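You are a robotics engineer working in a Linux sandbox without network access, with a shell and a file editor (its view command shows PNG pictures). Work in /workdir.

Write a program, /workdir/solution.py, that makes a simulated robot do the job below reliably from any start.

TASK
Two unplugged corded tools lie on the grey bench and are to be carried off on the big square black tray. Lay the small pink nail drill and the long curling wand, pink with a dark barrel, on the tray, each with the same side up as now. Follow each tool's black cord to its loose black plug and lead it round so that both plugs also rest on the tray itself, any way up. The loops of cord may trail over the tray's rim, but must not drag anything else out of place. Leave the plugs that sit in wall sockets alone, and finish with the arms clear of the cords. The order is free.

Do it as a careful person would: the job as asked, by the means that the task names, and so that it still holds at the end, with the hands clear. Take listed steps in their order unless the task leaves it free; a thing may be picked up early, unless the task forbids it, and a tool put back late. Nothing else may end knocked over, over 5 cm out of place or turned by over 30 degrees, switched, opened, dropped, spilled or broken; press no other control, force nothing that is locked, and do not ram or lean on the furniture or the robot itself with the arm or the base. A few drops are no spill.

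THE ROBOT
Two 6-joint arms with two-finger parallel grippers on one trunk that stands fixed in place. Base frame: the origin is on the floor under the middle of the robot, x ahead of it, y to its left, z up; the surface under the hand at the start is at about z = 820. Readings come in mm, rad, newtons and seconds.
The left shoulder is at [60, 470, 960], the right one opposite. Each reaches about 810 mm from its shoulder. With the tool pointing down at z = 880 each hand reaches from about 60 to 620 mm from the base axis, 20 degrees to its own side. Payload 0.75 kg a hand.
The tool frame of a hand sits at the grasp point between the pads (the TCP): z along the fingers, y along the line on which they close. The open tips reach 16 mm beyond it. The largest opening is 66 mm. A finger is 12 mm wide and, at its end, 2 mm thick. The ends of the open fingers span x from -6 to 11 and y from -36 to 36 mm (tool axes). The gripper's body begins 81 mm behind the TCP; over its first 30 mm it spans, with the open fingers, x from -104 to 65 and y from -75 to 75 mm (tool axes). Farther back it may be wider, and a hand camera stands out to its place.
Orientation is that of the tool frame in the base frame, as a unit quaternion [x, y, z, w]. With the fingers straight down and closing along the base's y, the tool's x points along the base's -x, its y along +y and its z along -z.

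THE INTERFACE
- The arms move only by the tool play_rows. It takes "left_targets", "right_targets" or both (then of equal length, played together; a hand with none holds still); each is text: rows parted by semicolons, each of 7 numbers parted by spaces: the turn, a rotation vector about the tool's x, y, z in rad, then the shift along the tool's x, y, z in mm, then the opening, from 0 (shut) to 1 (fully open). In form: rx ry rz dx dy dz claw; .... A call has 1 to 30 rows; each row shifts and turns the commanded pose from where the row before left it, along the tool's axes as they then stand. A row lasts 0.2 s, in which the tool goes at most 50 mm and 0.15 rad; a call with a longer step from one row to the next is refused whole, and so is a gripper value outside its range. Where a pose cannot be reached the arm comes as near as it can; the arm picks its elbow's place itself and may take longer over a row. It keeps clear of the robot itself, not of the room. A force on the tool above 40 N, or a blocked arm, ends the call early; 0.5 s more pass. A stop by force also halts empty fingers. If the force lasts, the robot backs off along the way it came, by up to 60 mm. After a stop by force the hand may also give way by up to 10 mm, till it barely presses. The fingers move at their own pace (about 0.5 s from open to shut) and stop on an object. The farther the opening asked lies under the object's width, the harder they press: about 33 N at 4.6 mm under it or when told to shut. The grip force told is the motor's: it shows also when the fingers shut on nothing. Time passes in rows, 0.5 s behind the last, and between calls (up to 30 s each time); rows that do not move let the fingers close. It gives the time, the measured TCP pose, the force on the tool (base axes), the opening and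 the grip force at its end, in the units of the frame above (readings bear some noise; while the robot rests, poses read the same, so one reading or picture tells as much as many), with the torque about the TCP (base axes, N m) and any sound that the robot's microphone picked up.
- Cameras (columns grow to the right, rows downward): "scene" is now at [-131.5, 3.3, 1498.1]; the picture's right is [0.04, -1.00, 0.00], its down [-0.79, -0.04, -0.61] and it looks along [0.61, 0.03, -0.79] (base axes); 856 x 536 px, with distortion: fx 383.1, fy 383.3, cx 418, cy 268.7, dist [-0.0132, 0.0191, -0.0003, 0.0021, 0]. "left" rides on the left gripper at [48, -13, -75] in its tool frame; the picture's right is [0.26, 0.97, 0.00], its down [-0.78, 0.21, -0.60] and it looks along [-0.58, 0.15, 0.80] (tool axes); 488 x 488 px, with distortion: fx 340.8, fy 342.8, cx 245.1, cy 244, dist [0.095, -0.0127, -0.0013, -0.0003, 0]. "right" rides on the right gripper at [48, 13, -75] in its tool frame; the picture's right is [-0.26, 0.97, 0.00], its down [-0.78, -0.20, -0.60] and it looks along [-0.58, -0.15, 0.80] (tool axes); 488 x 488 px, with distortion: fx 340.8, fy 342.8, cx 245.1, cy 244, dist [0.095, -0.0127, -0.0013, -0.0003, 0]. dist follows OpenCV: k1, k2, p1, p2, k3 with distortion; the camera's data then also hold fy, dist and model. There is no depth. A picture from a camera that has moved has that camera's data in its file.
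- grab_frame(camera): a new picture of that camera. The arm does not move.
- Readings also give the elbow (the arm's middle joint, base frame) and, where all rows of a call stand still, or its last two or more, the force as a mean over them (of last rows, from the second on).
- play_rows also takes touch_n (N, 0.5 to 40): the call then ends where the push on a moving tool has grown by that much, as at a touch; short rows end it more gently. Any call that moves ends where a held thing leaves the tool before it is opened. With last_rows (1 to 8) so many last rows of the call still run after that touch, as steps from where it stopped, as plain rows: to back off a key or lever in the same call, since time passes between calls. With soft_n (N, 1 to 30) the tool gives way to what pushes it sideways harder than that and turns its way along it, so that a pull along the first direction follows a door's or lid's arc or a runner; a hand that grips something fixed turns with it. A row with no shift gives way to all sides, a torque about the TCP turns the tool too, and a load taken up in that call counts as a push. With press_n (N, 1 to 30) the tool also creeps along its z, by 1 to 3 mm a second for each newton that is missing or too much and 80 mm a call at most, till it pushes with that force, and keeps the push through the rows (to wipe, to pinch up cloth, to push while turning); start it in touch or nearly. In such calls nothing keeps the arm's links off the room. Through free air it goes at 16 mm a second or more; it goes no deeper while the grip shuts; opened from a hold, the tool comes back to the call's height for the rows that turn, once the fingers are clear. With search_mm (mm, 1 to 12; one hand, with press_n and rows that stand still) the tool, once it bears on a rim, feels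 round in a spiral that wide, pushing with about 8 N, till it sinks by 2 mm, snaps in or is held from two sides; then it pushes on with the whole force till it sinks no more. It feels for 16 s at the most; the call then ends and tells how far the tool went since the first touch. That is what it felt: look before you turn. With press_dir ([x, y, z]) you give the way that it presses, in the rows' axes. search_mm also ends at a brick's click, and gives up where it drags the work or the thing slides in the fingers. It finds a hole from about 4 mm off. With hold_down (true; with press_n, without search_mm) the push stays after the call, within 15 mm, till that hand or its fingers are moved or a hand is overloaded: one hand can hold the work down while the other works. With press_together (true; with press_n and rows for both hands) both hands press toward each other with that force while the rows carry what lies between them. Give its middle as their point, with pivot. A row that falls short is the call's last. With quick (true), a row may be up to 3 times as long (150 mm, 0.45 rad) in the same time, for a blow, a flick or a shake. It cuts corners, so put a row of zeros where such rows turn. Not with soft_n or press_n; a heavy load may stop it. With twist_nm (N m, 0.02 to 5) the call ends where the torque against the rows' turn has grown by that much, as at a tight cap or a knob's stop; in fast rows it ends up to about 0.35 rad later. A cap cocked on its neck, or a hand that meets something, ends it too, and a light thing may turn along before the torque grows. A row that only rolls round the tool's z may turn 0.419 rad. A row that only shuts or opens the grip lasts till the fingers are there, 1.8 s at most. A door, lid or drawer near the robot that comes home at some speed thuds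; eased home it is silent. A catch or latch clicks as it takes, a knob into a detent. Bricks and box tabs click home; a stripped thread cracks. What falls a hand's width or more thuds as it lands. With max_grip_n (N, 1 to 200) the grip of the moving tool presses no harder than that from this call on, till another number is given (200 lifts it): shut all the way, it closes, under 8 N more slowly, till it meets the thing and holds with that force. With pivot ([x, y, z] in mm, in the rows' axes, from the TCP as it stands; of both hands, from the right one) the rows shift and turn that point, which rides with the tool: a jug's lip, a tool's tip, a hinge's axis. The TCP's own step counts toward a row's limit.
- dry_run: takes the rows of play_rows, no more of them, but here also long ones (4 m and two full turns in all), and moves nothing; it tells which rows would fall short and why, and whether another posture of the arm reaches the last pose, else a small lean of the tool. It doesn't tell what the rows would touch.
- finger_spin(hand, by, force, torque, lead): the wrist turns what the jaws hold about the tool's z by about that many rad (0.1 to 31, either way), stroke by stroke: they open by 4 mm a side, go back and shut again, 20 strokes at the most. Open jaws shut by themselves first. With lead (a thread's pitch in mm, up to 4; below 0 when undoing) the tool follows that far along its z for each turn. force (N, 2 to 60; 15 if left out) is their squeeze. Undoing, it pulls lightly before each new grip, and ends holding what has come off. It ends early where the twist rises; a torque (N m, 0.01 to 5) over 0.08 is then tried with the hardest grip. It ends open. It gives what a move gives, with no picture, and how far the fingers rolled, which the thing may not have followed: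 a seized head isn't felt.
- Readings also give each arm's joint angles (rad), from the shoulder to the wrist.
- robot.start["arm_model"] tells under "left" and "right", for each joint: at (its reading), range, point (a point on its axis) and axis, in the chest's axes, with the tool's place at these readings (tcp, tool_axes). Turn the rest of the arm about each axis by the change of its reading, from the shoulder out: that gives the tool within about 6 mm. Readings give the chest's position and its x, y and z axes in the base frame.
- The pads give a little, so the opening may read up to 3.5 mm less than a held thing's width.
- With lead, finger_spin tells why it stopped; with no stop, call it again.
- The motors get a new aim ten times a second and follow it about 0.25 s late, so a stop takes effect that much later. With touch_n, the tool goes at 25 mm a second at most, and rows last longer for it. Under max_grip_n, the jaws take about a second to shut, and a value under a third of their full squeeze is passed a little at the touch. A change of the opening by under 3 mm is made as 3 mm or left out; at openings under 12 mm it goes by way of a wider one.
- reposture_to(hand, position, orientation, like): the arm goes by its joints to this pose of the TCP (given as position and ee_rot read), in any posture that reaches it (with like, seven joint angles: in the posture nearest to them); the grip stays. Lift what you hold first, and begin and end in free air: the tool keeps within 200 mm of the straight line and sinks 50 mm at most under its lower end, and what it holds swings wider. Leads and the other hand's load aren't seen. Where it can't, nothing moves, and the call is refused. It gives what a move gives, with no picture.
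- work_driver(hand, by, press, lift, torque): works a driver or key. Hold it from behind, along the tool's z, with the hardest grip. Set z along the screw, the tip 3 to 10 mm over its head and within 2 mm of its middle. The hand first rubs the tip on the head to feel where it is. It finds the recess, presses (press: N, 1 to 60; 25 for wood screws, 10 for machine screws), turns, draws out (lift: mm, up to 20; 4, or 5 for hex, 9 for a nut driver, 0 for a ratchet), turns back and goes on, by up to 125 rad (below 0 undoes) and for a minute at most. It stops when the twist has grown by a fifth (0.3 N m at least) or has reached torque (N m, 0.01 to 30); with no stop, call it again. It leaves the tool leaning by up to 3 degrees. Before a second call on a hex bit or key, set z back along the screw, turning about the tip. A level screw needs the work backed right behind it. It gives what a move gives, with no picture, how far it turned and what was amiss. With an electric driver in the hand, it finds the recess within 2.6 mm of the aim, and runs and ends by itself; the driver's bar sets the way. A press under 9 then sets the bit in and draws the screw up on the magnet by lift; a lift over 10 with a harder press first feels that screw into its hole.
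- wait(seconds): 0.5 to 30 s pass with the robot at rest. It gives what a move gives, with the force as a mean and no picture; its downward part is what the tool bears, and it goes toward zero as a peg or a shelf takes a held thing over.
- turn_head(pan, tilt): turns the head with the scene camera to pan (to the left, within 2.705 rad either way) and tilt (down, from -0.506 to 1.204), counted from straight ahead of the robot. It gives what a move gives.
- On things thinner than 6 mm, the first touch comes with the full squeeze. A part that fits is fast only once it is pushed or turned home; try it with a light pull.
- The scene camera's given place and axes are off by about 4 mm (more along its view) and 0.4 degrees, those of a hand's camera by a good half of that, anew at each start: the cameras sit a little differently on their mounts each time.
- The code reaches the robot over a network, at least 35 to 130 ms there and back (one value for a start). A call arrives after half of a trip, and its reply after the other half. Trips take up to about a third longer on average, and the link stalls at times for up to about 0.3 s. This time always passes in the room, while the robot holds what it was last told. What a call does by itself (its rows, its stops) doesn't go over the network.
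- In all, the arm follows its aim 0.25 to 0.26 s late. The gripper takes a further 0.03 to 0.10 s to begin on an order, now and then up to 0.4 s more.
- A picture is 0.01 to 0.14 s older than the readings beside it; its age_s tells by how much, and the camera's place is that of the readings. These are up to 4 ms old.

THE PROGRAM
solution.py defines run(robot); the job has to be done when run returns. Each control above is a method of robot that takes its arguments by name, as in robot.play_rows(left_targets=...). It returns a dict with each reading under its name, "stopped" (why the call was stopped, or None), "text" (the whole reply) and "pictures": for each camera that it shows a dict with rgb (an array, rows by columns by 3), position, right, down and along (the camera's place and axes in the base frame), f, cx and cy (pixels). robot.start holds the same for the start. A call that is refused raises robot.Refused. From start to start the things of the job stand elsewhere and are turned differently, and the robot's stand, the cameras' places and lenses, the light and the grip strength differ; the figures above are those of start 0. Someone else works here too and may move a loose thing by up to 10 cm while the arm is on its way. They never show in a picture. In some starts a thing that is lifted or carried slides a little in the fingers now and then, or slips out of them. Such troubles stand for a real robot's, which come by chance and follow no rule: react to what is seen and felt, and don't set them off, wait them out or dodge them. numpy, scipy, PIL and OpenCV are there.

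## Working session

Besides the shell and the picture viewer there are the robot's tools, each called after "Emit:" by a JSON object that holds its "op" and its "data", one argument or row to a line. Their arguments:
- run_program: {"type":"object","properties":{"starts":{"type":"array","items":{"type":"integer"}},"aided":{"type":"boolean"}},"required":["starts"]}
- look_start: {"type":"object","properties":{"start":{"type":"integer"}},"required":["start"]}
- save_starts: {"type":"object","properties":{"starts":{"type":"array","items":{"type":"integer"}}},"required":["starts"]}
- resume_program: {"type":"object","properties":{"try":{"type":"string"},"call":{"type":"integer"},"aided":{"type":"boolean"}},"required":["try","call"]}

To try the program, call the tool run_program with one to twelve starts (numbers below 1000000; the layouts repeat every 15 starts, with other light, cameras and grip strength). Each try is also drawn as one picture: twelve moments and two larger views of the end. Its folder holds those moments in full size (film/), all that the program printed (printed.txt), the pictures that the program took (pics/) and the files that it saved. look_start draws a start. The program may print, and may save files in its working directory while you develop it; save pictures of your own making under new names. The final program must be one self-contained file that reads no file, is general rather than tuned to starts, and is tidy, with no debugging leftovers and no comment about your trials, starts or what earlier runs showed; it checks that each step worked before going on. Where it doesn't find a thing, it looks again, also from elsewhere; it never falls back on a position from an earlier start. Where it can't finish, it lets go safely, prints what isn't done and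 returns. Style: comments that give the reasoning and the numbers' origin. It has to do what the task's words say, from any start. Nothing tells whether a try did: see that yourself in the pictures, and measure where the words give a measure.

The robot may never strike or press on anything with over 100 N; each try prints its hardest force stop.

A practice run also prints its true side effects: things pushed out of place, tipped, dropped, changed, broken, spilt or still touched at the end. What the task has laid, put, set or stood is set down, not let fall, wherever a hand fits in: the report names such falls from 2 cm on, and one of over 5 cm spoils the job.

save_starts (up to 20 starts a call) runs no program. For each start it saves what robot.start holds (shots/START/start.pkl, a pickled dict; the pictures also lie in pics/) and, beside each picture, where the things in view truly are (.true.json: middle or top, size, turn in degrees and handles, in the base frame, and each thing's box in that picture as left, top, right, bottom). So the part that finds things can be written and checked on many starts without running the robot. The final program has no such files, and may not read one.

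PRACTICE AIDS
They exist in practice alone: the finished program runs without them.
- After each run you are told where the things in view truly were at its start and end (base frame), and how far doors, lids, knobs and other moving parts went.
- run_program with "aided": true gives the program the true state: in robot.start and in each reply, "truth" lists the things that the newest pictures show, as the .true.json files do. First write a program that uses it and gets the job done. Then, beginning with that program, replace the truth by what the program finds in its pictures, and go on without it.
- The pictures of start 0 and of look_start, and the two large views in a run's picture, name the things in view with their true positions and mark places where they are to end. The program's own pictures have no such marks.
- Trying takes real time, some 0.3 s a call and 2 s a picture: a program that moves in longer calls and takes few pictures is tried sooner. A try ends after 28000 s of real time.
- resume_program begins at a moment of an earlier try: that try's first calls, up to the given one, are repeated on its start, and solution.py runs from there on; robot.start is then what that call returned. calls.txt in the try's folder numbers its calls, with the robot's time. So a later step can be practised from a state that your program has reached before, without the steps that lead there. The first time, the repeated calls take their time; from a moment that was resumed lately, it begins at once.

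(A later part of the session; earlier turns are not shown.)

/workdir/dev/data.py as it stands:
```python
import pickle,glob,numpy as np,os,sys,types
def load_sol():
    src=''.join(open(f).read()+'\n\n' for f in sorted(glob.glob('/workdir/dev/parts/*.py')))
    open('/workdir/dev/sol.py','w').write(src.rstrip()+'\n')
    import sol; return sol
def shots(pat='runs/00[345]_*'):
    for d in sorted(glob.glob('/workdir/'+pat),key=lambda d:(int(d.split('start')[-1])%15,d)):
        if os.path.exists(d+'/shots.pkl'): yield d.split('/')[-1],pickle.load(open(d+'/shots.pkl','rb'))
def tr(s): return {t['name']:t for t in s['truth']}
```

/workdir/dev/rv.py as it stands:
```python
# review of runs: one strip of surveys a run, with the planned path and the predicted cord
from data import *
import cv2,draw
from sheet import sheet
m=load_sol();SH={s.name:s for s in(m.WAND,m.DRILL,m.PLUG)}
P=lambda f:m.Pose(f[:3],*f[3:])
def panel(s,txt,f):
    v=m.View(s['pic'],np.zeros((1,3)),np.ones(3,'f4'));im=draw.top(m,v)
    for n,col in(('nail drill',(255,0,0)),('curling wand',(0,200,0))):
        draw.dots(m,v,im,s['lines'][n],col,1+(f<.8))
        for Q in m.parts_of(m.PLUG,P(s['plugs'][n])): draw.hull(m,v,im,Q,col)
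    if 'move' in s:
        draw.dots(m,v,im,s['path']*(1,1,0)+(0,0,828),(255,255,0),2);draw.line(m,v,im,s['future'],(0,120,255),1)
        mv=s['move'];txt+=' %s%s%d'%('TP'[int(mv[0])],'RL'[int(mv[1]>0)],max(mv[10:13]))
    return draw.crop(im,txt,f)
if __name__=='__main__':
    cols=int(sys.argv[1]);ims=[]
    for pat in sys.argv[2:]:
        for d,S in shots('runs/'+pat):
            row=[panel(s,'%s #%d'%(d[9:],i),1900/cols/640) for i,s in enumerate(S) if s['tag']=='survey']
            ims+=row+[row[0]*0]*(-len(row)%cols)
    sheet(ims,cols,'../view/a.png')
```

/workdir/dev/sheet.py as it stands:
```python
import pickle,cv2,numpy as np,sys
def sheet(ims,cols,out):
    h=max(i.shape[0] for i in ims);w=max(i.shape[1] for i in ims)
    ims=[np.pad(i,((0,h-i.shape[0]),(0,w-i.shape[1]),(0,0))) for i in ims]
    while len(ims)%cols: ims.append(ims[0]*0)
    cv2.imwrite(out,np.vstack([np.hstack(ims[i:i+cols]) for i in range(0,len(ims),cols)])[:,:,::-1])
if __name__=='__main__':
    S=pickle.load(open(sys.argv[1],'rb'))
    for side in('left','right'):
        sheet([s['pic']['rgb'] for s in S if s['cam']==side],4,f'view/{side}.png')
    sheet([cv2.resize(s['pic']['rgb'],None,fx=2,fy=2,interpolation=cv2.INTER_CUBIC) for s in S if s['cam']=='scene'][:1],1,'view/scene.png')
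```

Emit:
{"op": "run_program", "data": {
  "starts": [15,16,18,23,25,26,27,28,29],
  "aided": true
}}

```text
start 15: the program ran to its end; ended at 234 s after 74 calls; force stops 0; side effects: none; picture: runs/009_start15/film.png
truly, at the start (base frame, mm): nail drill middle [411.0, 229.0, 834.0], turned 179.0 degrees; serving tray middle [397.0, -1.0, 827.0], turned -95.0 degrees; curling wand middle [479.0, -266.0, 841.0], turned -89.0 degrees; curling wand plug middle [330.0, -431.0, 841.0], turned -161.0 degrees; nail drill plug middle [457.0, 355.0, 843.0], turned 157.0 degrees; nail drill bit middle [314.0, 230.0, 834.0], turned to -0.0 degrees (shut 0.0, open 360.0); nail drill switch middle [415.0, 230.0, 851.0], turned to -12.0 degrees (shut -12.0, open 12.0); nail drill cord middle [334.0, 294.0, 834.0]; curling wand switch middle [548.0, -265.0, 865.0], turned to -12.0 degrees (shut -12.0, open 12.0); colour mixer paddle middle [662.0, 105.0, 1083.0], turned to 0.0 degrees (shut 0.0, open 360.0); colour mixer switch middle [604.0, 43.0, 841.0], turned to -12.0 degrees (shut -12.0, open 12.0); curling wand cord middle [546.0, -421.0, 839.0]; red tint pump middle [762.0, -135.0, 1023.0], slid to -0.0 (shut 0.0, open 14.0)
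truly, at the end (base frame, mm): nail drill middle [324.0, 39.0, 838.0], turned 55.0 degrees; serving tray middle [397.0, -1.0, 827.0], turned -95.0 degrees; curling wand middle [394.0, 8.0, 845.0], turned -52.0 degrees; curling wand plug middle [458.0, -86.0, 845.0], turned -140.0 degrees; nail drill plug middle [383.0, -71.0, 844.0], turned 16.0 degrees; sectioning clip lever middle [478.0, 447.0, 832.0], turned to -0.0 degrees (shut 0.0, open 30.0); colour scale tare button middle [504.0, -530.0, 839.0], slid to -0.0 (shut 0.0, open 2.0); sectioning clip middle [478.0, 447.0, 821.0], turned -94.0 degrees; sectioning clip lever middle [480.0, 555.0, 832.0], turned to -0.0 degrees (shut 0.0, open 30.0); sectioning clip lever middle [509.0, 444.0, 832.0], turned to -0.0 degrees (shut 0.0, open 30.0); sectioning clip middle [480.0, 555.0, 821.0], turned -92.0 degrees; sectioning clip middle [509.0, 445.0, 821.0], turned -89.0 degrees; sectioning clip lever middle [508.0, 555.0, 832.0], turned to -0.0 degrees (shut 0.0, open 30.0); sectioning clip middle [508.0, 555.0, 821.0], turned -85.0 degrees; colour scale middle [590.0, -475.0, 829.0], turned -90.0 degrees; clip tray middle [560.0, 710.0, 835.0], turned -90.0 degrees
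truly, parts that move: nail drill bit turns from 0 (shut) to 360 (open) degrees: -0 at the start, -0 to -0 on the way, 0 at the end; nail drill switch turns from -12 (shut) to 12 (open) degrees: -12 at the start, -12 to -12 on the way, -12 at the end; curling wand switch turns from -12 (shut) to 12 (open) degrees: -12 at the start, -12 to -12 on the way, -12 at the end; colour mixer paddle turns from 0 (shut) to 360 (open) degrees: 0 at the start, 0 to 0 on the way, -0 at the end; colour mixer switch turns from -12 (shut) to 12 (open) degrees: -12 at the start, -12 to -11.6 on the way, -11.6 at the end; red tint pump slides from 0 (shut) to 14 (open) mm: -0 at the start, -0 to -0 on the way, -0 at the end; sectioning clip lever turns from 0 (shut) to 30 (open) degrees: -0 at the start, -0 to -0 on the way, -0 at the end; sectioning clip lever turns from 0 (shut) to 30 (open) degrees: -0 at the start, -0 to -0 on the way, -0 at the end
Both tools and both plugs lie on the tray.

start 16: the program ran to its end; ended at 243 s after 85 calls; force stops 0; side effects: none; picture: runs/009_start16/film.png
truly, at the start (base frame, mm): nail drill middle [390.0, 294.0, 834.0], turned -101.0 degrees; serving tray middle [420.0, 0.0, 827.0], turned 0.0 degrees; curling wand middle [516.0, -247.0, 841.0], turned -101.0 degrees; curling wand plug middle [251.0, -285.0, 841.0], turned -10.0 degrees; nail drill plug middle [477.0, 198.0, 841.0], turned -130.0 degrees; nail drill bit middle [371.0, 199.0, 834.0], turned to -0.0 degrees (shut 0.0, open 360.0); nail drill switch middle [390.0, 298.0, 851.0], turned to -12.0 degrees (shut -12.0, open 12.0); curling wand cord middle [417.0, -390.0, 829.0]; curling wand switch middle [584.0, -259.0, 865.0], turned to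 -12.0 degrees (shut -12.0, open 12.0); colour mixer paddle middle [662.0, 155.0, 1083.0], turned to 0.0 degrees (shut 0.0, open 360.0); colour mixer switch middle [604.0, 93.0, 841.0], turned to -12.0 degrees (shut -12.0, open 12.0)
truly, at the end (base frame, mm): nail drill middle [309.0, 56.0, 838.0], turned -75.0 degrees; serving tray middle [418.0, 6.0, 827.0], turned 0.0 degrees; curling wand middle [419.0, 8.0, 845.0], turned -50.0 degrees; curling wand plug middle [420.0, -90.0, 845.0], turned -44.0 degrees; nail drill plug middle [425.0, 78.0, 845.0], turned -99.0 degrees; sectioning clip lever middle [480.0, 495.0, 832.0], turned to -0.0 degrees (shut 0.0, open 30.0); colour scale tare button middle [504.0, -480.0, 839.0], slid to -0.0 (shut 0.0, open 2.0); sectioning clip middle [480.0, 495.0, 821.0], turned -93.0 degrees; sectioning clip lever middle [508.0, 495.0, 832.0], turned to -0.0 degrees (shut 0.0, open 30.0); sectioning clip middle [508.0, 495.0, 821.0], turned -91.0 degrees; sectioning clip lever middle [480.0, 605.0, 832.0], turned to -0.0 degrees (shut 0.0, open 30.0); sectioning clip middle [480.0, 605.0, 821.0], turned -92.0 degrees; sectioning clip lever middle [508.0, 605.0, 832.0], turned to -0.0 degrees (shut 0.0, open 30.0); nail drill cord middle [403.0, 260.0, 834.0]; sectioning clip middle [508.0, 605.0, 821.0], turned -85.0 degrees; colour scale middle [590.0, -425.0, 829.0], turned -90.0 degrees
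truly, parts that move: nail drill bit turns from 0 (shut) to 360 (open) degrees: -0 at the start, -2.5 to 0.7 on the way, 0.7 at the end; nail drill switch turns from -12 (shut) to 12 (open) degrees: -12 at the start, -12 to -12 on the way, -12 at the end; curling wand switch turns from -12 (shut) to 12 (open) degrees: -12 at the start, -12 to -12 on the way, -12 at the end; colour mixer paddle turns from 0 (shut) to 360 (open) degrees: 0 at the start, 0 to 0 on the way, 0 at the end; colour mixer switch turns from -12 (shut) to 12 (open) degrees: -12 at the start, -12 to -12 on the way, -12 at the end; sectioning clip lever turns from 0 (shut) to 30 (open) degrees: -0 at the start, -0 to -0 on the way, -0 at the end; sectioning clip lever turns from 0 (shut) to 30 (open) degrees: -0 at the start, -0 to -0 on the way, -0 at the end; sectioning clip lever turns from 0 (shut) to 30 (open) degrees: -0 at the start, -0 to -0 on the way, -0 at the end
Both tools and both plugs lie on the tray.

start 18: the program ran to its end; ended at 375 s after 112 calls; force stops 0; side effects: scale was pushed out of place; picture: runs/009_start18/film.png
truly, at the start (base frame, mm): nail drill middle [341.0, 296.0, 834.0], turned 92.0 degrees; serving tray middle [439.0, 44.0, 827.0], turned 177.0 degrees; curling wand middle [476.0, -178.0, 841.0], turned -87.0 degrees; curling wand plug middle [471.0, -346.0, 841.0], turned -28.0 degrees; nail drill plug middle [695.0, 342.0, 841.0], turned -94.0 degrees; nail drill switch middle [342.0, 293.0, 851.0], turned to -12.0 degrees (shut -12.0, open 12.0); nail drill bit middle [338.0, 394.0, 834.0], turned to -0.0 degrees (shut 0.0, open 360.0); nail drill cord middle [367.0, 419.0, 823.0]; colour mixer switch middle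 [654.0, 143.0, 841.0], turned to -12.0 degrees (shut -12.0, open 12.0); colour mixer paddle middle [712.0, 205.0, 1083.0], turned to 0.0 degrees (shut 0.0, open 360.0); curling wand switch middle [545.0, -174.0, 865.0], turned to -12.0 degrees (shut -12.0, open 12.0); sectioning clip lever middle [530.0, 545.0, 832.0], turned to -0.0 degrees (shut 0.0, open 30.0); sectioning clip middle [530.0, 545.0, 821.0], turned -93.0 degrees; sectioning clip lever middle [558.0, 545.0, 832.0], turned to -0.0 degrees (shut 0.0, open 30.0); sectioning clip middle [558.0, 545.0, 821.0], turned -91.0 degrees
truly, at the end (base frame, mm): nail drill middle [461.0, 153.0, 845.0], turned 9.0 degrees; serving tray middle [436.0, 47.0, 827.0], turned 177.0 degrees; curling wand middle [439.0, 39.0, 845.0], turned -134.0 degrees; curling wand plug middle [404.0, -29.0, 845.0], turned -19.0 degrees; nail drill plug middle [506.0, 45.0, 845.0], turned -141.0 degrees; colour scale tare button middle [536.0, -418.0, 839.0], slid to -0.0 (shut 0.0, open 2.0); nail drill cord middle [466.0, 308.0, 833.0]; sectioning clip lever middle [530.0, 545.0, 832.0], turned to -0.0 degrees (shut 0.0, open 30.0); sectioning clip middle [530.0, 545.0, 821.0], turned -93.0 degrees; sectioning clip lever middle [558.0, 545.0, 832.0], turned to -0.0 degrees (shut 0.0, open 30.0); sectioning clip middle [558.0, 545.0, 821.0], turned -91.0 degrees; colour scale middle [545.0, -316.0, 829.0], turned -37.0 degrees; sectioning clip lever middle [530.0, 655.0, 832.0], turned to -0.0 degrees (shut 0.0, open 30.0); sectioning clip middle [530.0, 655.0, 821.0], turned -92.0 degrees; sectioning clip lever middle [558.0, 655.0, 832.0], turned to -0.0 degrees (shut 0.0, open 30.0); sectioning clip middle [558.0, 655.0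, 821.0], turned -85.0 degrees
truly, parts that move: nail drill switch turns from -12 (shut) to 12 (open) degrees: -12 at the start, -12 to -12 on the way, -12 at the end; nail drill bit turns from 0 (shut) to 360 (open) degrees: -0 at the start, -0 to -0 on the way, 0 at the end; colour mixer switch turns from -12 (shut) to 12 (open) degrees: -12 at the start, -12 to -12 on the way, -12 at the end; colour mixer paddle turns from 0 (shut) to 360 (open) degrees: 0 at the start, 0 to 0 on the way, 0 at the end; curling wand switch turns from -12 (shut) to 12 (open) degrees: -12 at the start, -12 to -12 on the way, -12 at the end; sectioning clip lever turns from 0 (shut) to 30 (open) degrees: -0 at the start, -0 to -0 on the way, -0 at the end; sectioning clip lever turns from 0 (shut) to 30 (open) degrees: -0 at the start, -0 to -0 on the way, -0 at the end; sectioning clip lever turns from 0 (shut) to 30 (open) degrees: -0 at the start, -0 to -0 on the way, -0 at the end
Both tools and both plugs lie on the tray.

start 23: the program ran to its end; ended at 950 s after 276 calls; force stops 0; side effects: none; picture: runs/009_start23/film.png
truly, at the start (base frame, mm): nail drill middle [367.0, 238.0, 834.0], turned -11.0 degrees; serving tray middle [420.0, 0.0, 827.0], turned 0.0 degrees; curling wand middle [357.0, -197.0, 841.0], turned -91.0 degrees; curling wand plug middle [466.0, -303.0, 841.0], turned -171.0 degrees; nail drill plug middle [613.0, 338.0, 841.0], turned -135.0 degrees; curling wand switch middle [426.0, -199.0, 865.0], turned to -12.0 degrees (shut -12.0, open 12.0); nail drill switch middle [363.0, 238.0, 851.0], turned to -12.0 degrees (shut -12.0, open 12.0); nail drill bit middle [462.0, 219.0, 834.0], turned to 0.0 degrees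 (shut 0.0, open 360.0); colour mixer switch middle [604.0, 93.0, 841.0], turned to -12.0 degrees (shut -12.0, open 12.0); colour mixer paddle middle [662.0, 155.0, 1083.0], turned to 0.0 degrees (shut 0.0, open 360.0); curling wand cord middle [636.0, -207.0, 828.0]; nail drill cord middle [410.0, 499.0, 831.0]; colour scale tare button middle [504.0, -480.0, 839.0], slid to -0.0 (shut 0.0, open 2.0); colour scale middle [590.0, -425.0, 829.0], turned -90.0 degrees; red tint pump middle [762.0, -85.0, 1023.0], slid to -0.0 (shut 0.0, open 14.0); sectioning clip lever middle [480.0, 495.0, 832.0], turned to -0.0 degrees (shut 0.0, open 30.0)
truly, at the end (base frame, mm): nail drill middle [367.0, 238.0, 834.0], turned -11.0 degrees; serving tray middle [420.0, 1.0, 827.0], turned 0.0 degrees; curling wand middle [423.0, 11.0, 845.0], turned -140.0 degrees; curling wand plug middle [445.0, -338.0, 837.0], turned -163.0 degrees; nail drill plug middle [613.0, 338.0, 841.0], turned -135.0 degrees; nail drill cord middle [410.0, 499.0, 831.0]; sectioning clip lever middle [480.0, 495.0, 832.0], turned to -0.0 degrees (shut 0.0, open 30.0); sectioning clip middle [480.0, 495.0, 821.0], turned -93.0 degrees; sectioning clip lever middle [508.0, 495.0, 832.0], turned to -0.0 degrees (shut 0.0, open 30.0); sectioning clip lever middle [480.0, 605.0, 832.0], turned to -0.0 degrees (shut 0.0, open 30.0); sectioning clip middle [508.0, 495.0, 821.0], turned -91.0 degrees; sectioning clip middle [480.0, 605.0, 821.0], turned -92.0 degrees; colour scale tare button middle [504.0, -480.0, 839.0], slid to -0.0 (shut 0.0, open 2.0); sectioning clip lever middle [508.0, 605.0, 832.0], turned to -0.0 degrees (shut 0.0, open 30.0); nail drill switch middle [363.0, 238.0, 851.0], turned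 to -12.0 degrees (shut -12.0, open 12.0); sectioning clip middle [508.0, 605.0, 821.0], turned -85.0 degrees
truly, parts that move: curling wand switch turns from -12 (shut) to 12 (open) degrees: -12 at the start, -12 to -12 on the way, -12 at the end; nail drill switch turns from -12 (shut) to 12 (open) degrees: -12 at the start, -12 to -12 on the way, -12 at the end; nail drill bit turns from 0 (shut) to 360 (open) degrees: 0 at the start, 0 to 0 on the way, 0 at the end; colour mixer switch turns from -12 (shut) to 12 (open) degrees: -12 at the start, -12 to -12 on the way, -12 at the end; colour mixer paddle turns from 0 (shut) to 360 (open) degrees: 0 at the start, 0 to 0 on the way, 0 at the end; colour scale tare button slides from 0 (shut) to 2 (open) mm: -0 at the start, -0 to -0 on the way, -0 at the end; red tint pump slides from 0 (shut) to 14 (open) mm: -0 at the start, -0 to -0 on the way, -0 at the end; sectioning clip lever turns from 0 (shut) to 30 (open) degrees: -0 at the start, -0 to -0 on the way, -0 at the end
Not done: the curling wand's plug is not on the tray; the nail drill is not on the tray; the nail drill's plug is not on the tray

start 25: the program ran to its end; ended at 288 s after 90 calls; force stops 0; side effects: none; picture: runs/009_start25/film.png
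truly, at the start (base frame, mm): nail drill middle [366.0, 445.0, 834.0], turned -108.0 degrees; serving tray middle [443.0, 84.0, 827.0], turned 1.0 degrees; curling wand middle [453.0, -167.0, 841.0], turned -76.0 degrees; curling wand plug middle [442.0, -337.0, 841.0], turned -107.0 degrees; nail drill plug middle [544.0, 456.0, 841.0], turned 13.0 degrees; curling wand switch middle [521.0, -151.0, 865.0], turned to -12.0 degrees (shut -12.0, open 12.0); nail drill bit middle [336.0, 352.0, 834.0], turned to -0.0 degrees (shut 0.0, open 360.0); nail drill cord middle [487.0, 273.0, 833.0]; nail drill switch middle [367.0, 449.0, 851.0], turned to -12.0 degrees (shut -12.0, open 12.0); curling wand cord middle [609.0, -275.0, 835.0]; colour mixer switch middle [654.0, 143.0, 841.0], turned to -12.0 degrees (shut -12.0, open 12.0); colour mixer paddle middle [712.0, 205.0, 1083.0], turned to 0.0 degrees (shut 0.0, open 360.0)
truly, at the end (base frame, mm): nail drill middle [409.0, 158.0, 838.0], turned -32.0 degrees; serving tray middle [440.0, 81.0, 827.0], turned 1.0 degrees; curling wand middle [435.0, 76.0, 845.0], turned -121.0 degrees; curling wand plug middle [351.0, -4.0, 845.0], turned -154.0 degrees; nail drill plug middle [509.0, 158.0, 845.0], turned 171.0 degrees; sectioning clip lever middle [530.0, 545.0, 832.0], turned to -0.0 degrees (shut 0.0, open 30.0); colour scale tare button middle [554.0, -430.0, 839.0], slid to -0.0 (shut 0.0, open 2.0); sectioning clip middle [530.0, 545.0, 821.0], turned -93.0 degrees; sectioning clip lever middle [558.0, 545.0, 832.0], turned to -0.0 degrees (shut 0.0, open 30.0); sectioning clip middle [558.0, 545.0, 821.0], turned -91.0 degrees; sectioning clip lever middle [530.0, 655.0, 832.0], turned to -0.0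 degrees (shut 0.0, open 30.0); sectioning clip middle [530.0, 655.0, 821.0], turned -92.0 degrees; sectioning clip lever middle [558.0, 655.0, 832.0], turned to -0.0 degrees (shut 0.0, open 30.0); nail drill switch middle [406.0, 159.0, 855.0], turned to -12.0 degrees (shut -12.0, open 12.0); sectioning clip middle [558.0, 655.0, 821.0], turned -85.0 degrees; nail drill cord middle [589.0, 269.0, 835.0]
truly, parts that move: curling wand switch turns from -12 (shut) to 12 (open) degrees: -12 at the start, -12 to -12 on the way, -12 at the end; nail drill bit turns from 0 (shut) to 360 (open) degrees: -0 at the start, -0 to -0 on the way, -0 at the end; nail drill switch turns from -12 (shut) to 12 (open) degrees: -12 at the start, -12 to -12 on the way, -12 at the end; colour mixer switch turns from -12 (shut) to 12 (open) degrees: -12 at the start, -12 to -12 on the way, -12 at the end; colour mixer paddle turns from 0 (shut) to 360 (open) degrees: 0 at the start, 0 to 0 on the way, 0 at the end; sectioning clip lever turns from 0 (shut) to 30 (open) degrees: -0 at the start, -0 to -0 on the way, -0 at the end; sectioning clip lever turns from 0 (shut) to 30 (open) degrees: -0 at the start, -0 to -0 on the way, -0 at the end; sectioning clip lever turns from 0 (shut) to 30 (open) degrees: -0 at the start, -0 to -0 on the way, -0 at the end
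Both tools and both plugs lie on the tray.

start 26: the program ran to its end; ended at 230 s after 72 calls; force stops 0; side effects: none; picture: runs/009_start26/film.png
truly, at the start (base frame, mm): nail drill middle [416.0, 317.0, 834.0], turned 95.0 degrees; serving tray middle [398.0, 46.0, 827.0], turned 173.0 degrees; curling wand middle [527.0, -258.0, 841.0], turned -90.0 degrees; curling wand plug middle [434.0, -334.0, 841.0], turned -91.0 degrees; nail drill plug middle [638.0, 377.0, 841.0], turned -170.0 degrees; nail drill switch middle [417.0, 314.0, 851.0], turned to -12.0 degrees (shut -12.0, open 12.0); colour mixer paddle middle [662.0, 155.0, 1083.0], turned to 0.0 degrees (shut 0.0, open 360.0); nail drill bit middle [407.0, 415.0, 834.0], turned to -0.0 degrees (shut 0.0, open 360.0); colour mixer switch middle [604.0, 93.0, 841.0], turned to -12.0 degrees (shut -12.0, open 12.0); curling wand switch middle [596.0, -258.0, 865.0], turned to -12.0 degrees (shut -12.0, open 12.0); nail drill cord middle [395.0, 452.0, 828.0]
truly, at the end (base frame, mm): nail drill middle [375.0, 114.0, 838.0], turned 24.0 degrees; serving tray middle [397.0, 45.0, 827.0], turned 173.0 degrees; curling wand middle [393.0, 58.0, 845.0], turned -59.0 degrees; curling wand plug middle [453.0, -52.0, 845.0], turned -61.0 degrees; nail drill plug middle [485.0, 20.0, 845.0], turned 96.0 degrees; sectioning clip lever middle [480.0, 495.0, 832.0], turned to -0.0 degrees (shut 0.0, open 30.0); sectioning clip middle [480.0, 495.0, 821.0], turned -93.0 degrees; colour scale tare button middle [504.0, -480.0, 839.0], slid to -0.0 (shut 0.0, open 2.0); sectioning clip lever middle [508.0, 495.0, 832.0], turned to -0.0 degrees (shut 0.0, open 30.0); sectioning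 clip lever middle [457.0, 621.0, 832.0], turned to -0.0 degrees (shut 0.0, open 30.0); sectioning clip middle [508.0, 495.0, 821.0], turned -91.0 degrees; sectioning clip middle [457.0, 621.0, 821.0], turned -121.0 degrees; sectioning clip lever middle [487.0, 615.0, 832.0], turned to -0.0 degrees (shut 0.0, open 30.0); sectioning clip middle [487.0, 616.0, 821.0], turned -112.0 degrees; colour scale middle [590.0, -425.0, 829.0], turned -90.0 degrees; nail drill cord middle [487.0, 206.0, 838.0]
truly, parts that move: nail drill switch turns from -12 (shut) to 12 (open) degrees: -12 at the start, -12 to -12 on the way, -12 at the end; colour mixer paddle turns from 0 (shut) to 360 (open) degrees: 0 at the start, 0 to 0 on the way, 0 at the end; nail drill bit turns from 0 (shut) to 360 (open) degrees: -0 at the start, -0 to -0 on the way, 0 at the end; colour mixer switch turns from -12 (shut) to 12 (open) degrees: -12 at the start, -12 to -11.9 on the way, -11.9 at the end; curling wand switch turns from -12 (shut) to 12 (open) degrees: -12 at the start, -12 to -12 on the way, -12 at the end; sectioning clip lever turns from 0 (shut) to 30 (open) degrees: -0 at the start, -0 to -0 on the way, -0 at the end; sectioning clip lever turns from 0 (shut) to 30 (open) degrees: -0 at the start, -0 to -0 on the way, -0 at the end; sectioning clip lever turns from 0 (shut) to 30 (open) degrees: -0 at the start, -0 to -0 on the way, -0 at the end
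Both tools and both plugs lie on the tray.

start 27: the program ran to its end; ended at 828 s after 200 calls; force stops 0; side effects: none; picture: runs/009_start27/film.png
truly, at the start (base frame, mm): nail drill middle [430.0, 249.0, 834.0], turned 4.0 degrees; serving tray middle [470.0, 50.0, 827.0], turned 0.0 degrees; curling wand middle [376.0, -188.0, 843.0], turned 85.0 degrees; curling wand plug middle [269.0, -314.0, 841.0], turned 101.0 degrees; nail drill plug middle [489.0, 471.0, 839.0], turned 17.0 degrees; nail drill switch middle [426.0, 248.0, 851.0], turned to -12.0 degrees (shut -12.0, open 12.0); curling wand switch middle [304.0, -181.0, 860.0], turned to -12.0 degrees (shut -12.0, open 12.0); nail drill bit middle [527.0, 256.0, 834.0], turned to 0.0 degrees (shut 0.0, open 360.0); nail drill cord middle [554.0, 385.0, 842.0]; colour mixer switch middle [654.0, 143.0, 841.0], turned to -12.0 degrees (shut -12.0, open 12.0); colour mixer paddle middle [712.0, 205.0, 1083.0], turned to 0.0 degrees (shut 0.0, open 360.0); curling wand cord middle [231.0, -298.0, 754.0]; sectioning clip lever middle [530.0, 545.0, 832.0], turned to -0.0 degrees (shut 0.0, open 30.0); sectioning clip middle [530.0, 545.0, 821.0], turned -93.0 degrees; sectioning clip lever middle [558.0, 545.0, 832.0], turned to -0.0 degrees (shut 0.0, open 30.0); sectioning clip middle [558.0, 545.0, 821.0], turned -91.0 degrees
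truly, at the end (base frame, mm): nail drill middle [437.0, 248.0, 834.0], turned -6.0 degrees; serving tray middle [468.0, 25.0, 827.0], turned -1.0 degrees; curling wand middle [456.0, 34.0, 845.0], turned 144.0 degrees; nail drill plug middle [489.0, 471.0, 839.0], turned 17.0 degrees; sectioning clip lever middle [530.0, 545.0, 832.0], turned to -0.0 degrees (shut 0.0, open 30.0); nail drill switch middle [433.0, 248.0, 851.0], turned to -12.0 degrees (shut -12.0, open 12.0); colour scale tare button middle [554.0, -430.0, 839.0], slid to -0.0 (shut 0.0, open 2.0); sectioning clip middle [530.0, 545.0, 821.0], turned -93.0 degrees; sectioning clip lever middle [558.0, 545.0, 832.0], turned to -0.0 degrees (shut 0.0, open 30.0); nail drill cord middle [565.0, 384.0, 841.0]; sectioning clip middle [558.0, 545.0, 821.0], turned -91.0 degrees; sectioning clip lever middle [530.0, 655.0, 832.0], turned to -0.0 degrees (shut 0.0, open 30.0); sectioning clip middle [530.0, 655.0, 821.0], turned -92.0 degrees; sectioning clip lever middle [558.0, 655.0, 832.0], turned to -0.0 degrees (shut 0.0, open 30.0); sectioning clip middle [558.0, 655.0, 821.0], turned -85.0 degrees; nail drill bit middle [534.0, 238.0, 834.0], turned to 0.0 degrees (shut 0.0, open 360.0)
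truly, parts that move: nail drill switch turns from -12 (shut) to 12 (open) degrees: -12 at the start, -12 to -12 on the way, -12 at the end; curling wand switch turns from -12 (shut) to 12 (open) degrees: -12 at the start, -12 to -12 on the way, -12 at the end; nail drill bit turns from 0 (shut) to 360 (open) degrees: 0 at the start, 0 to 0 on the way, 0 at the end; colour mixer switch turns from -12 (shut) to 12 (open) degrees: -12 at the start, -12 to -12 on the way, -12 at the end; colour mixer paddle turns from 0 (shut) to 360 (open) degrees: 0 at the start, 0 to 0 on the way, 0 at the end; sectioning clip lever turns from 0 (shut) to 30 (open) degrees: -0 at the start, -0 to -0 on the way, -0 at the end; sectioning clip lever turns from 0 (shut) to 30 (open) degrees: -0 at the start, -0 to -0 on the way, -0 at the end; sectioning clip lever turns from 0 (shut) to 30 (open) degrees: -0 at the start, -0 to -0 on the way, -0 at the end
Not done: the curling wand's plug is not on the tray; the nail drill is not on the tray; the nail drill's plug is not on the tray

start 28: the program ran to its end; ended at 242 s after 85 calls; force stops 0; side effects: none; picture: runs/009_start28/film.png
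truly, at the start (base frame, mm): nail drill middle [290.0, 289.0, 834.0], turned 155.0 degrees; serving tray middle [395.0, 33.0, 827.0], turned 3.0 degrees; curling wand middle [395.0, -295.0, 841.0], turned -173.0 degrees; curling wand plug middle [284.0, -254.0, 839.0], turned 28.0 degrees; nail drill plug middle [646.0, 369.0, 841.0], turned -107.0 degrees; nail drill switch middle [293.0, 288.0, 851.0], turned to -12.0 degrees (shut -12.0, open 12.0); nail drill cord middle [332.0, 397.0, 827.0]; nail drill bit middle [202.0, 330.0, 834.0], turned to 0.0 degrees (shut 0.0, open 360.0); colour mixer paddle middle [662.0, 155.0, 1083.0], turned to 0.0 degrees (shut 0.0, open 360.0); colour mixer switch middle [604.0, 93.0, 841.0], turned to -12.0 degrees (shut -12.0, open 12.0); curling wand switch middle [403.0, -364.0, 865.0], turned to -12.0 degrees (shut -12.0, open 12.0); sectioning clip lever middle [480.0, 495.0, 832.0], turned to -0.0 degrees (shut 0.0, open 30.0); sectioning clip middle [480.0, 496.0, 821.0], turned -93.0 degrees; sectioning clip lever middle [508.0, 496.0, 832.0], turned to -0.0 degrees (shut 0.0, open 30.0); sectioning clip middle [508.0, 496.0, 821.0], turned -91.0 degrees; colour mixer middle [720.0, 155.0, 921.0], turned -90.0 degrees
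truly, at the end (base frame, mm): nail drill middle [427.0, 147.0, 841.0], turned -178.0 degrees; serving tray middle [395.0, 33.0, 827.0], turned 3.0 degrees; curling wand middle [369.0, 33.0, 845.0], turned -134.0 degrees; curling wand plug middle [302.0, -64.0, 845.0], turned 56.0 degrees; nail drill plug middle [469.0, 31.0, 845.0], turned -170.0 degrees; sectioning clip lever middle [466.0, 512.0, 842.0], turned to -0.0 degrees (shut 0.0, open 30.0); sectioning clip middle [465.0, 510.0, 832.0], turned -67.0 degrees; sectioning clip lever middle [493.0, 506.0, 832.0], turned to -0.0 degrees (shut 0.0, open 30.0); colour scale tare button middle [504.0, -480.0, 839.0], slid to -0.0 (shut 0.0, open 2.0); sectioning clip middle [493.0, 506.0, 821.0], turned -110.0 degrees; sectioning clip lever middle [480.0, 605.0, 832.0], turned to -0.0 degrees (shut 0.0, open 30.0); sectioning clip middle [480.0, 605.0, 821.0], turned -92.0 degrees; curling wand cord middle [382.0, -247.0, 835.0]; sectioning clip lever middle [508.0, 605.0, 832.0], turned to -0.0 degrees (shut 0.0, open 30.0); sectioning clip middle [508.0, 605.0, 821.0], turned -85.0 degrees; nail drill cord middle [411.0, 201.0, 835.0]
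truly, parts that move: nail drill switch turns from -12 (shut) to 12 (open) degrees: -12 at the start, -12 to -12 on the way, -12 at the end; nail drill bit turns from 0 (shut) to 360 (open) degrees: 0 at the start, 0 to 0 on the way, 0 at the end; colour mixer paddle turns from 0 (shut) to 360 (open) degrees: 0 at the start, 0 to 0 on the way, 0 at the end; colour mixer switch turns from -12 (shut) to 12 (open) degrees: -12 at the start, -12 to -12 on the way, -12 at the end; curling wand switch turns from -12 (shut) to 12 (open) degrees: -12 at the start, -12 to -12 on the way, -12 at the end; sectioning clip lever turns from 0 (shut) to 30 (open) degrees: -0 at the start, -0 to -0 on the way, -0 at the end; sectioning clip lever turns from 0 (shut) to 30 (open) degrees: -0 at the start, -0 to -0 on the way, -0 at the end; sectioning clip lever turns from 0 (shut) to 30 (open) degrees: -0 at the start, -0 to -0 on the way, -0 at the end
Both tools and both plugs lie on the tray.

start 29: the program ran to its end; ended at 319 s after 107 calls; force stops 0; side effects: none; picture: runs/009_start29/film.png
truly, at the start (base frame, mm): nail drill middle [353.0, 254.0, 834.0], turned 105.0 degrees; serving tray middle [470.0, 0.0, 827.0], turned 0.0 degrees; curling wand middle [508.0, -273.0, 841.0], turned -84.0 degrees; curling wand plug middle [469.0, -438.0, 841.0], turned 67.0 degrees; nail drill plug middle [544.0, 376.0, 841.0], turned -113.0 degrees; nail drill switch middle [354.0, 251.0, 851.0], turned to -12.0 degrees (shut -12.0, open 12.0); nail drill bit middle [328.0, 348.0, 834.0], turned to -0.0 degrees (shut 0.0, open 360.0); nail drill cord middle [271.0, 364.0, 796.0]; curling wand switch middle [577.0, -266.0, 865.0], turned to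 -12.0 degrees (shut -12.0, open 12.0); colour mixer paddle middle [712.0, 155.0, 1083.0], turned to 0.0 degrees (shut 0.0, open 360.0); colour mixer switch middle [654.0, 93.0, 841.0], turned to -12.0 degrees (shut -12.0, open 12.0)
truly, at the end (base frame, mm): nail drill middle [480.0, 97.0, 838.0], turned 12.0 degrees; serving tray middle [470.0, 0.0, 827.0], turned 0.0 degrees; curling wand middle [460.0, -15.0, 845.0], turned -122.0 degrees; curling wand plug middle [415.0, -94.0, 844.0], turned 28.0 degrees; nail drill plug middle [543.0, 43.0, 845.0], turned 137.0 degrees; colour scale tare button middle [427.0, -297.0, 839.0], slid to -0.0 (shut 0.0, open 2.0); sectioning clip lever middle [530.0, 495.0, 832.0], turned to -0.0 degrees (shut 0.0, open 30.0); sectioning clip middle [530.0, 495.0, 821.0], turned -93.0 degrees; sectioning clip lever middle [558.0, 495.0, 832.0], turned to -0.0 degrees (shut 0.0, open 30.0); sectioning clip lever middle [530.0, 605.0, 832.0], turned to -0.0 degrees (shut 0.0, open 30.0); sectioning clip middle [558.0, 495.0, 821.0], turned -91.0 degrees; sectioning clip middle [530.0, 605.0, 821.0], turned -92.0 degrees; sectioning clip lever middle [558.0, 605.0, 832.0], turned to -0.0 degrees (shut 0.0, open 30.0); colour scale middle [529.0, -306.0, 829.0], turned -128.0 degrees; sectioning clip middle [558.0, 605.0, 821.0], turned -85.0 degrees; curling wand cord middle [526.0, -276.0, 833.0]
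truly, parts that move: nail drill switch turns from -12 (shut) to 12 (open) degrees: -12 at the start, -12 to -12 on the way, -12 at the end; nail drill bit turns from 0 (shut) to 360 (open) degrees: -0 at the start, -0 to -0 on the way, -0 at the end; curling wand switch turns from -12 (shut) to 12 (open) degrees: -12 at the start, -12 to -12 on the way, -12 at the end; colour mixer paddle turns from 0 (shut) to 360 (open) degrees: 0 at the start, 0 to 0 on the way, 0 at the end; colour mixer switch turns from -12 (shut) to 12 (open) degrees: -12 at the start, -12 to -12 on the way, -12 at the end; sectioning clip lever turns from 0 (shut) to 30 (open) degrees: -0 at the start, -0 to -0 on the way, -0 at the end; sectioning clip lever turns from 0 (shut) to 30 (open) degrees: -0 at the start, -0 to -0 on the way, -0 at the end; sectioning clip lever turns from 0 (shut) to 30 (open) degrees: -0 at the start, -0 to -0 on the way, -0 at the end
Both tools and both plugs lie on the tray.
```

```bash
cd /workdir/dev && python ev.py '009*' && python rv.py 6 009_start18 009_start29 && grep -h -E "SURVEY|STOP|NO GRASP|close|PLAN" ../runs/009_start23/log.txt | cut -c1-110 | head -24
```

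```text
15 moves 4 nograsp 0 stop 0 | W m136 z845 t0 f823; D m68 z838 t0 f824; wp m65 z845 t0 f824; dp m74 z844 t25 f816;
16 moves 4 nograsp 0 stop 1 | W m143 z845 t0 f824; D m36 z838 t0 f824; wp m49 z845 t10 f820; dp m73 z845 t18 f818;
18 moves 6 nograsp 1 stop 0 | W m137 z845 t1 f820; D m37 z845 t7 f824; wp m67 z845 t10 f820; dp m74 z845 t50 f812; [clip 28mm 7° t0]
23 moves 14 nograsp 1 stop 3 | W m135 z845 t0 f823; D m-92 z834 t0 f820; wp m-194 z837 t43 f806; dp m-192 z841 t9 f817;
25 moves 5 nograsp 0 stop 0 | W m139 z845 t0 f823; D m67 z838 t0 f824; wp m54 z845 t1 f824; dp m69 z845 t5 f822; [clip 28mm 7° t0]
26 moves 4 nograsp 0 stop 0 | W m132 z845 t0 f823; D m79 z838 t0 f824; wp m55 z845 t1 f824; dp m54 z845 t5 f822; [clip 28mm -29° t0] [clip 13mm -20° t0]
27 moves 3 nograsp 15 stop 0 | W m132 z845 t0 f824; D m-77 z834 t0 f820; wp ? dp m-301 z839 t29 f811; [tray 25mm -1° t0] [clip 28mm 7° t0]
28 moves 4 nograsp 0 stop 1 | W m119 z845 t1 f822; D m32 z841 t6 f823; wp m47 z845 t6 f822; dp m71 z845 t51 f812; [clip 23mm 26° t16] [clip 16mm -17° t0] [clip 109mm 1° t0] [clip 109mm 6° t0]
29 moves 5 nograsp 2 stop 0 | W m130 z845 t1 f821; D m48 z838 t0 f824; wp m51 z844 t57 f814; dp m72 z845 t5 f822; [clip 28mm 7° t0]
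SURVEY 0 ('curl', 0, 0, 484) ('nail', 0, 0, 292)
PLAN curling wand 3.87 
close 3 curling wand [-0.5  3.6  2.5] -0.01 0.00 match 0.98
close 4 curling wand [-3.3 -0.  -1.5] 0.00 0.00 match 0.97
SURVEY 6 ('curl', 1, 0, 480) ('nail', 0, 0, 292)
PLAN curling wand 6.56 
close 7 curling wand [ 3.6 -0.1 -1. ] -0.00 0.00 match 0.91
close 8 curling wand [ 2.1 -0.6 -1.5] -0.00 0.00 match 0.91
SURVEY 10 ('curl', 1, 0, 496) ('nail', 0, 0, 292)
PLAN curling wand 8.93 
close 11 plug [15.2 -5.7 -8.8] 1.86 0.00 match 0.77
NO GRASP
SURVEY 12 ('curl', 1, 0, 480) ('nail', 0, 0, 292)
PLAN curling wand 7.95 
close 13 curling wand [ 2.9  0.8 -1.5] 0.00 0.00 match 0.91
close 14 curling wand [ 1.8 -0.8 -2. ] -0.01 0.00 match 0.90
STOP stopped in row 7 (left hand): the held thing left the tool; the commanded pose is now the measured one
SURVEY 15 ('curl', 1, 0, 500) ('nail', 0, 0, 292)
PLAN curling wand 8.18 
close 16 curling wand [ 2.5 -0.3 -0.5] -0.00 0.00 match 0.91
close 17 curling wand [ 1.6  0.2 -2. ] -0.00 0.00 match 0.90
SURVEY 19 ('curl', 1, 0, 484) ('nail', 0, 0, 292)
PLAN curling wand 9.77 
close 20 curling wand [ 3.9  1.2 -1. ] -0.00 0.00 match 0.87
```

View /workdir/view/a.png

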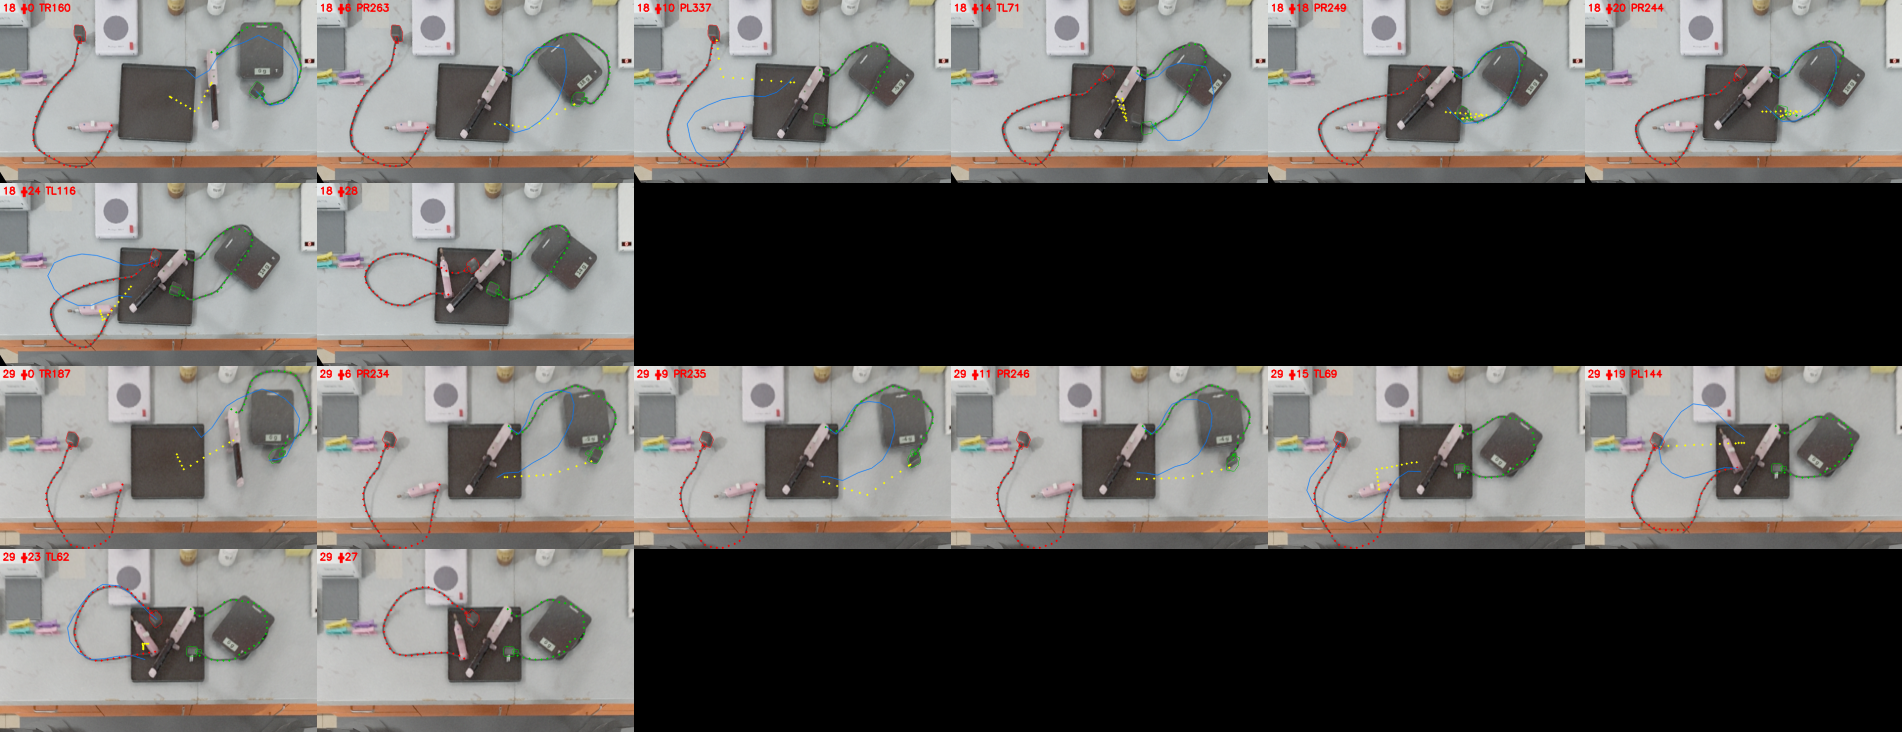

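```bash
cd /workdir/dev && sed -i "s/if s\['tag'\]=='survey'\]$/if s['tag']=='survey'][:int(os.environ.get('MAX',99))]/" rv.py && MAX=8 python rv.py 4 009_start23 009_start27 && grep -h -E "SURVEY|STOP|NO GRASP|close|PLAN" ../runs/009_start27/log.txt | cut -c1-90 | head -28
```

```text
SURVEY 0 ('curl', 0, 0, 88) ('nail', 0, 0, 364)
PLAN curling wand 4.73 
close 3 curling wand [ 2.9 -1.6 -3. ] 0.00 0.00 match 0.93
close 4 curling wand [ 3.2 -0.5 -4. ] -0.01 0.00 match 0.93
SURVEY 6 ('curl', 1, 0, 164) ('nail', 0, 0, 364)
PLAN curling wand 11.94 
close 7 plug [-4.8  1.8 -1.2] 0.00 1.50 match 0.57
close 8 plug [ 3.2 -0.3  1.2] -0.12 1.56 match 0.52
NO GRASP
SURVEY 9 ('curl', 1, 0, 164) ('nail', 0, 0, 368)
PLAN curling wand 19.35 
close 10 plug [ 0.5 -3.1 -3.8] 0.73 0.12 match 0.50
NO GRASP
SURVEY 11 ('curl', 1, 0, 172) ('nail', 0, 0, 368)
PLAN curling wand 9.72 
close 12 curling wand [ -2.5 -14.2   9.5] 0.06 0.00 match 0.92
close 13 curling wand [ 7.9 18.2  5.5] 0.01 0.00 match 0.94
SURVEY 15 ('curl', 1, 0, 392) ('nail', 0, 0, 368)
PLAN curling wand 5.04 
close 16 plug [13.4  5.9  0. ] -2.82 0.10 match 0.54
NO GRASP
SURVEY 17 ('curl', 1, 0, 476) ('nail', 0, 0, 368)
PLAN curling wand 5.34 
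close 18 plug [ 2.9 -6.7  2.5] -0.03 0.04 match 0.57
close 19 plug [ 6.3  3.4 -8.8] 0.00 -0.06 match 0.48
NO GRASP
SURVEY 20 ('curl', 1, 0, 392) ('nail', 0, 0, 372)
PLAN curling wand 6.00 
```

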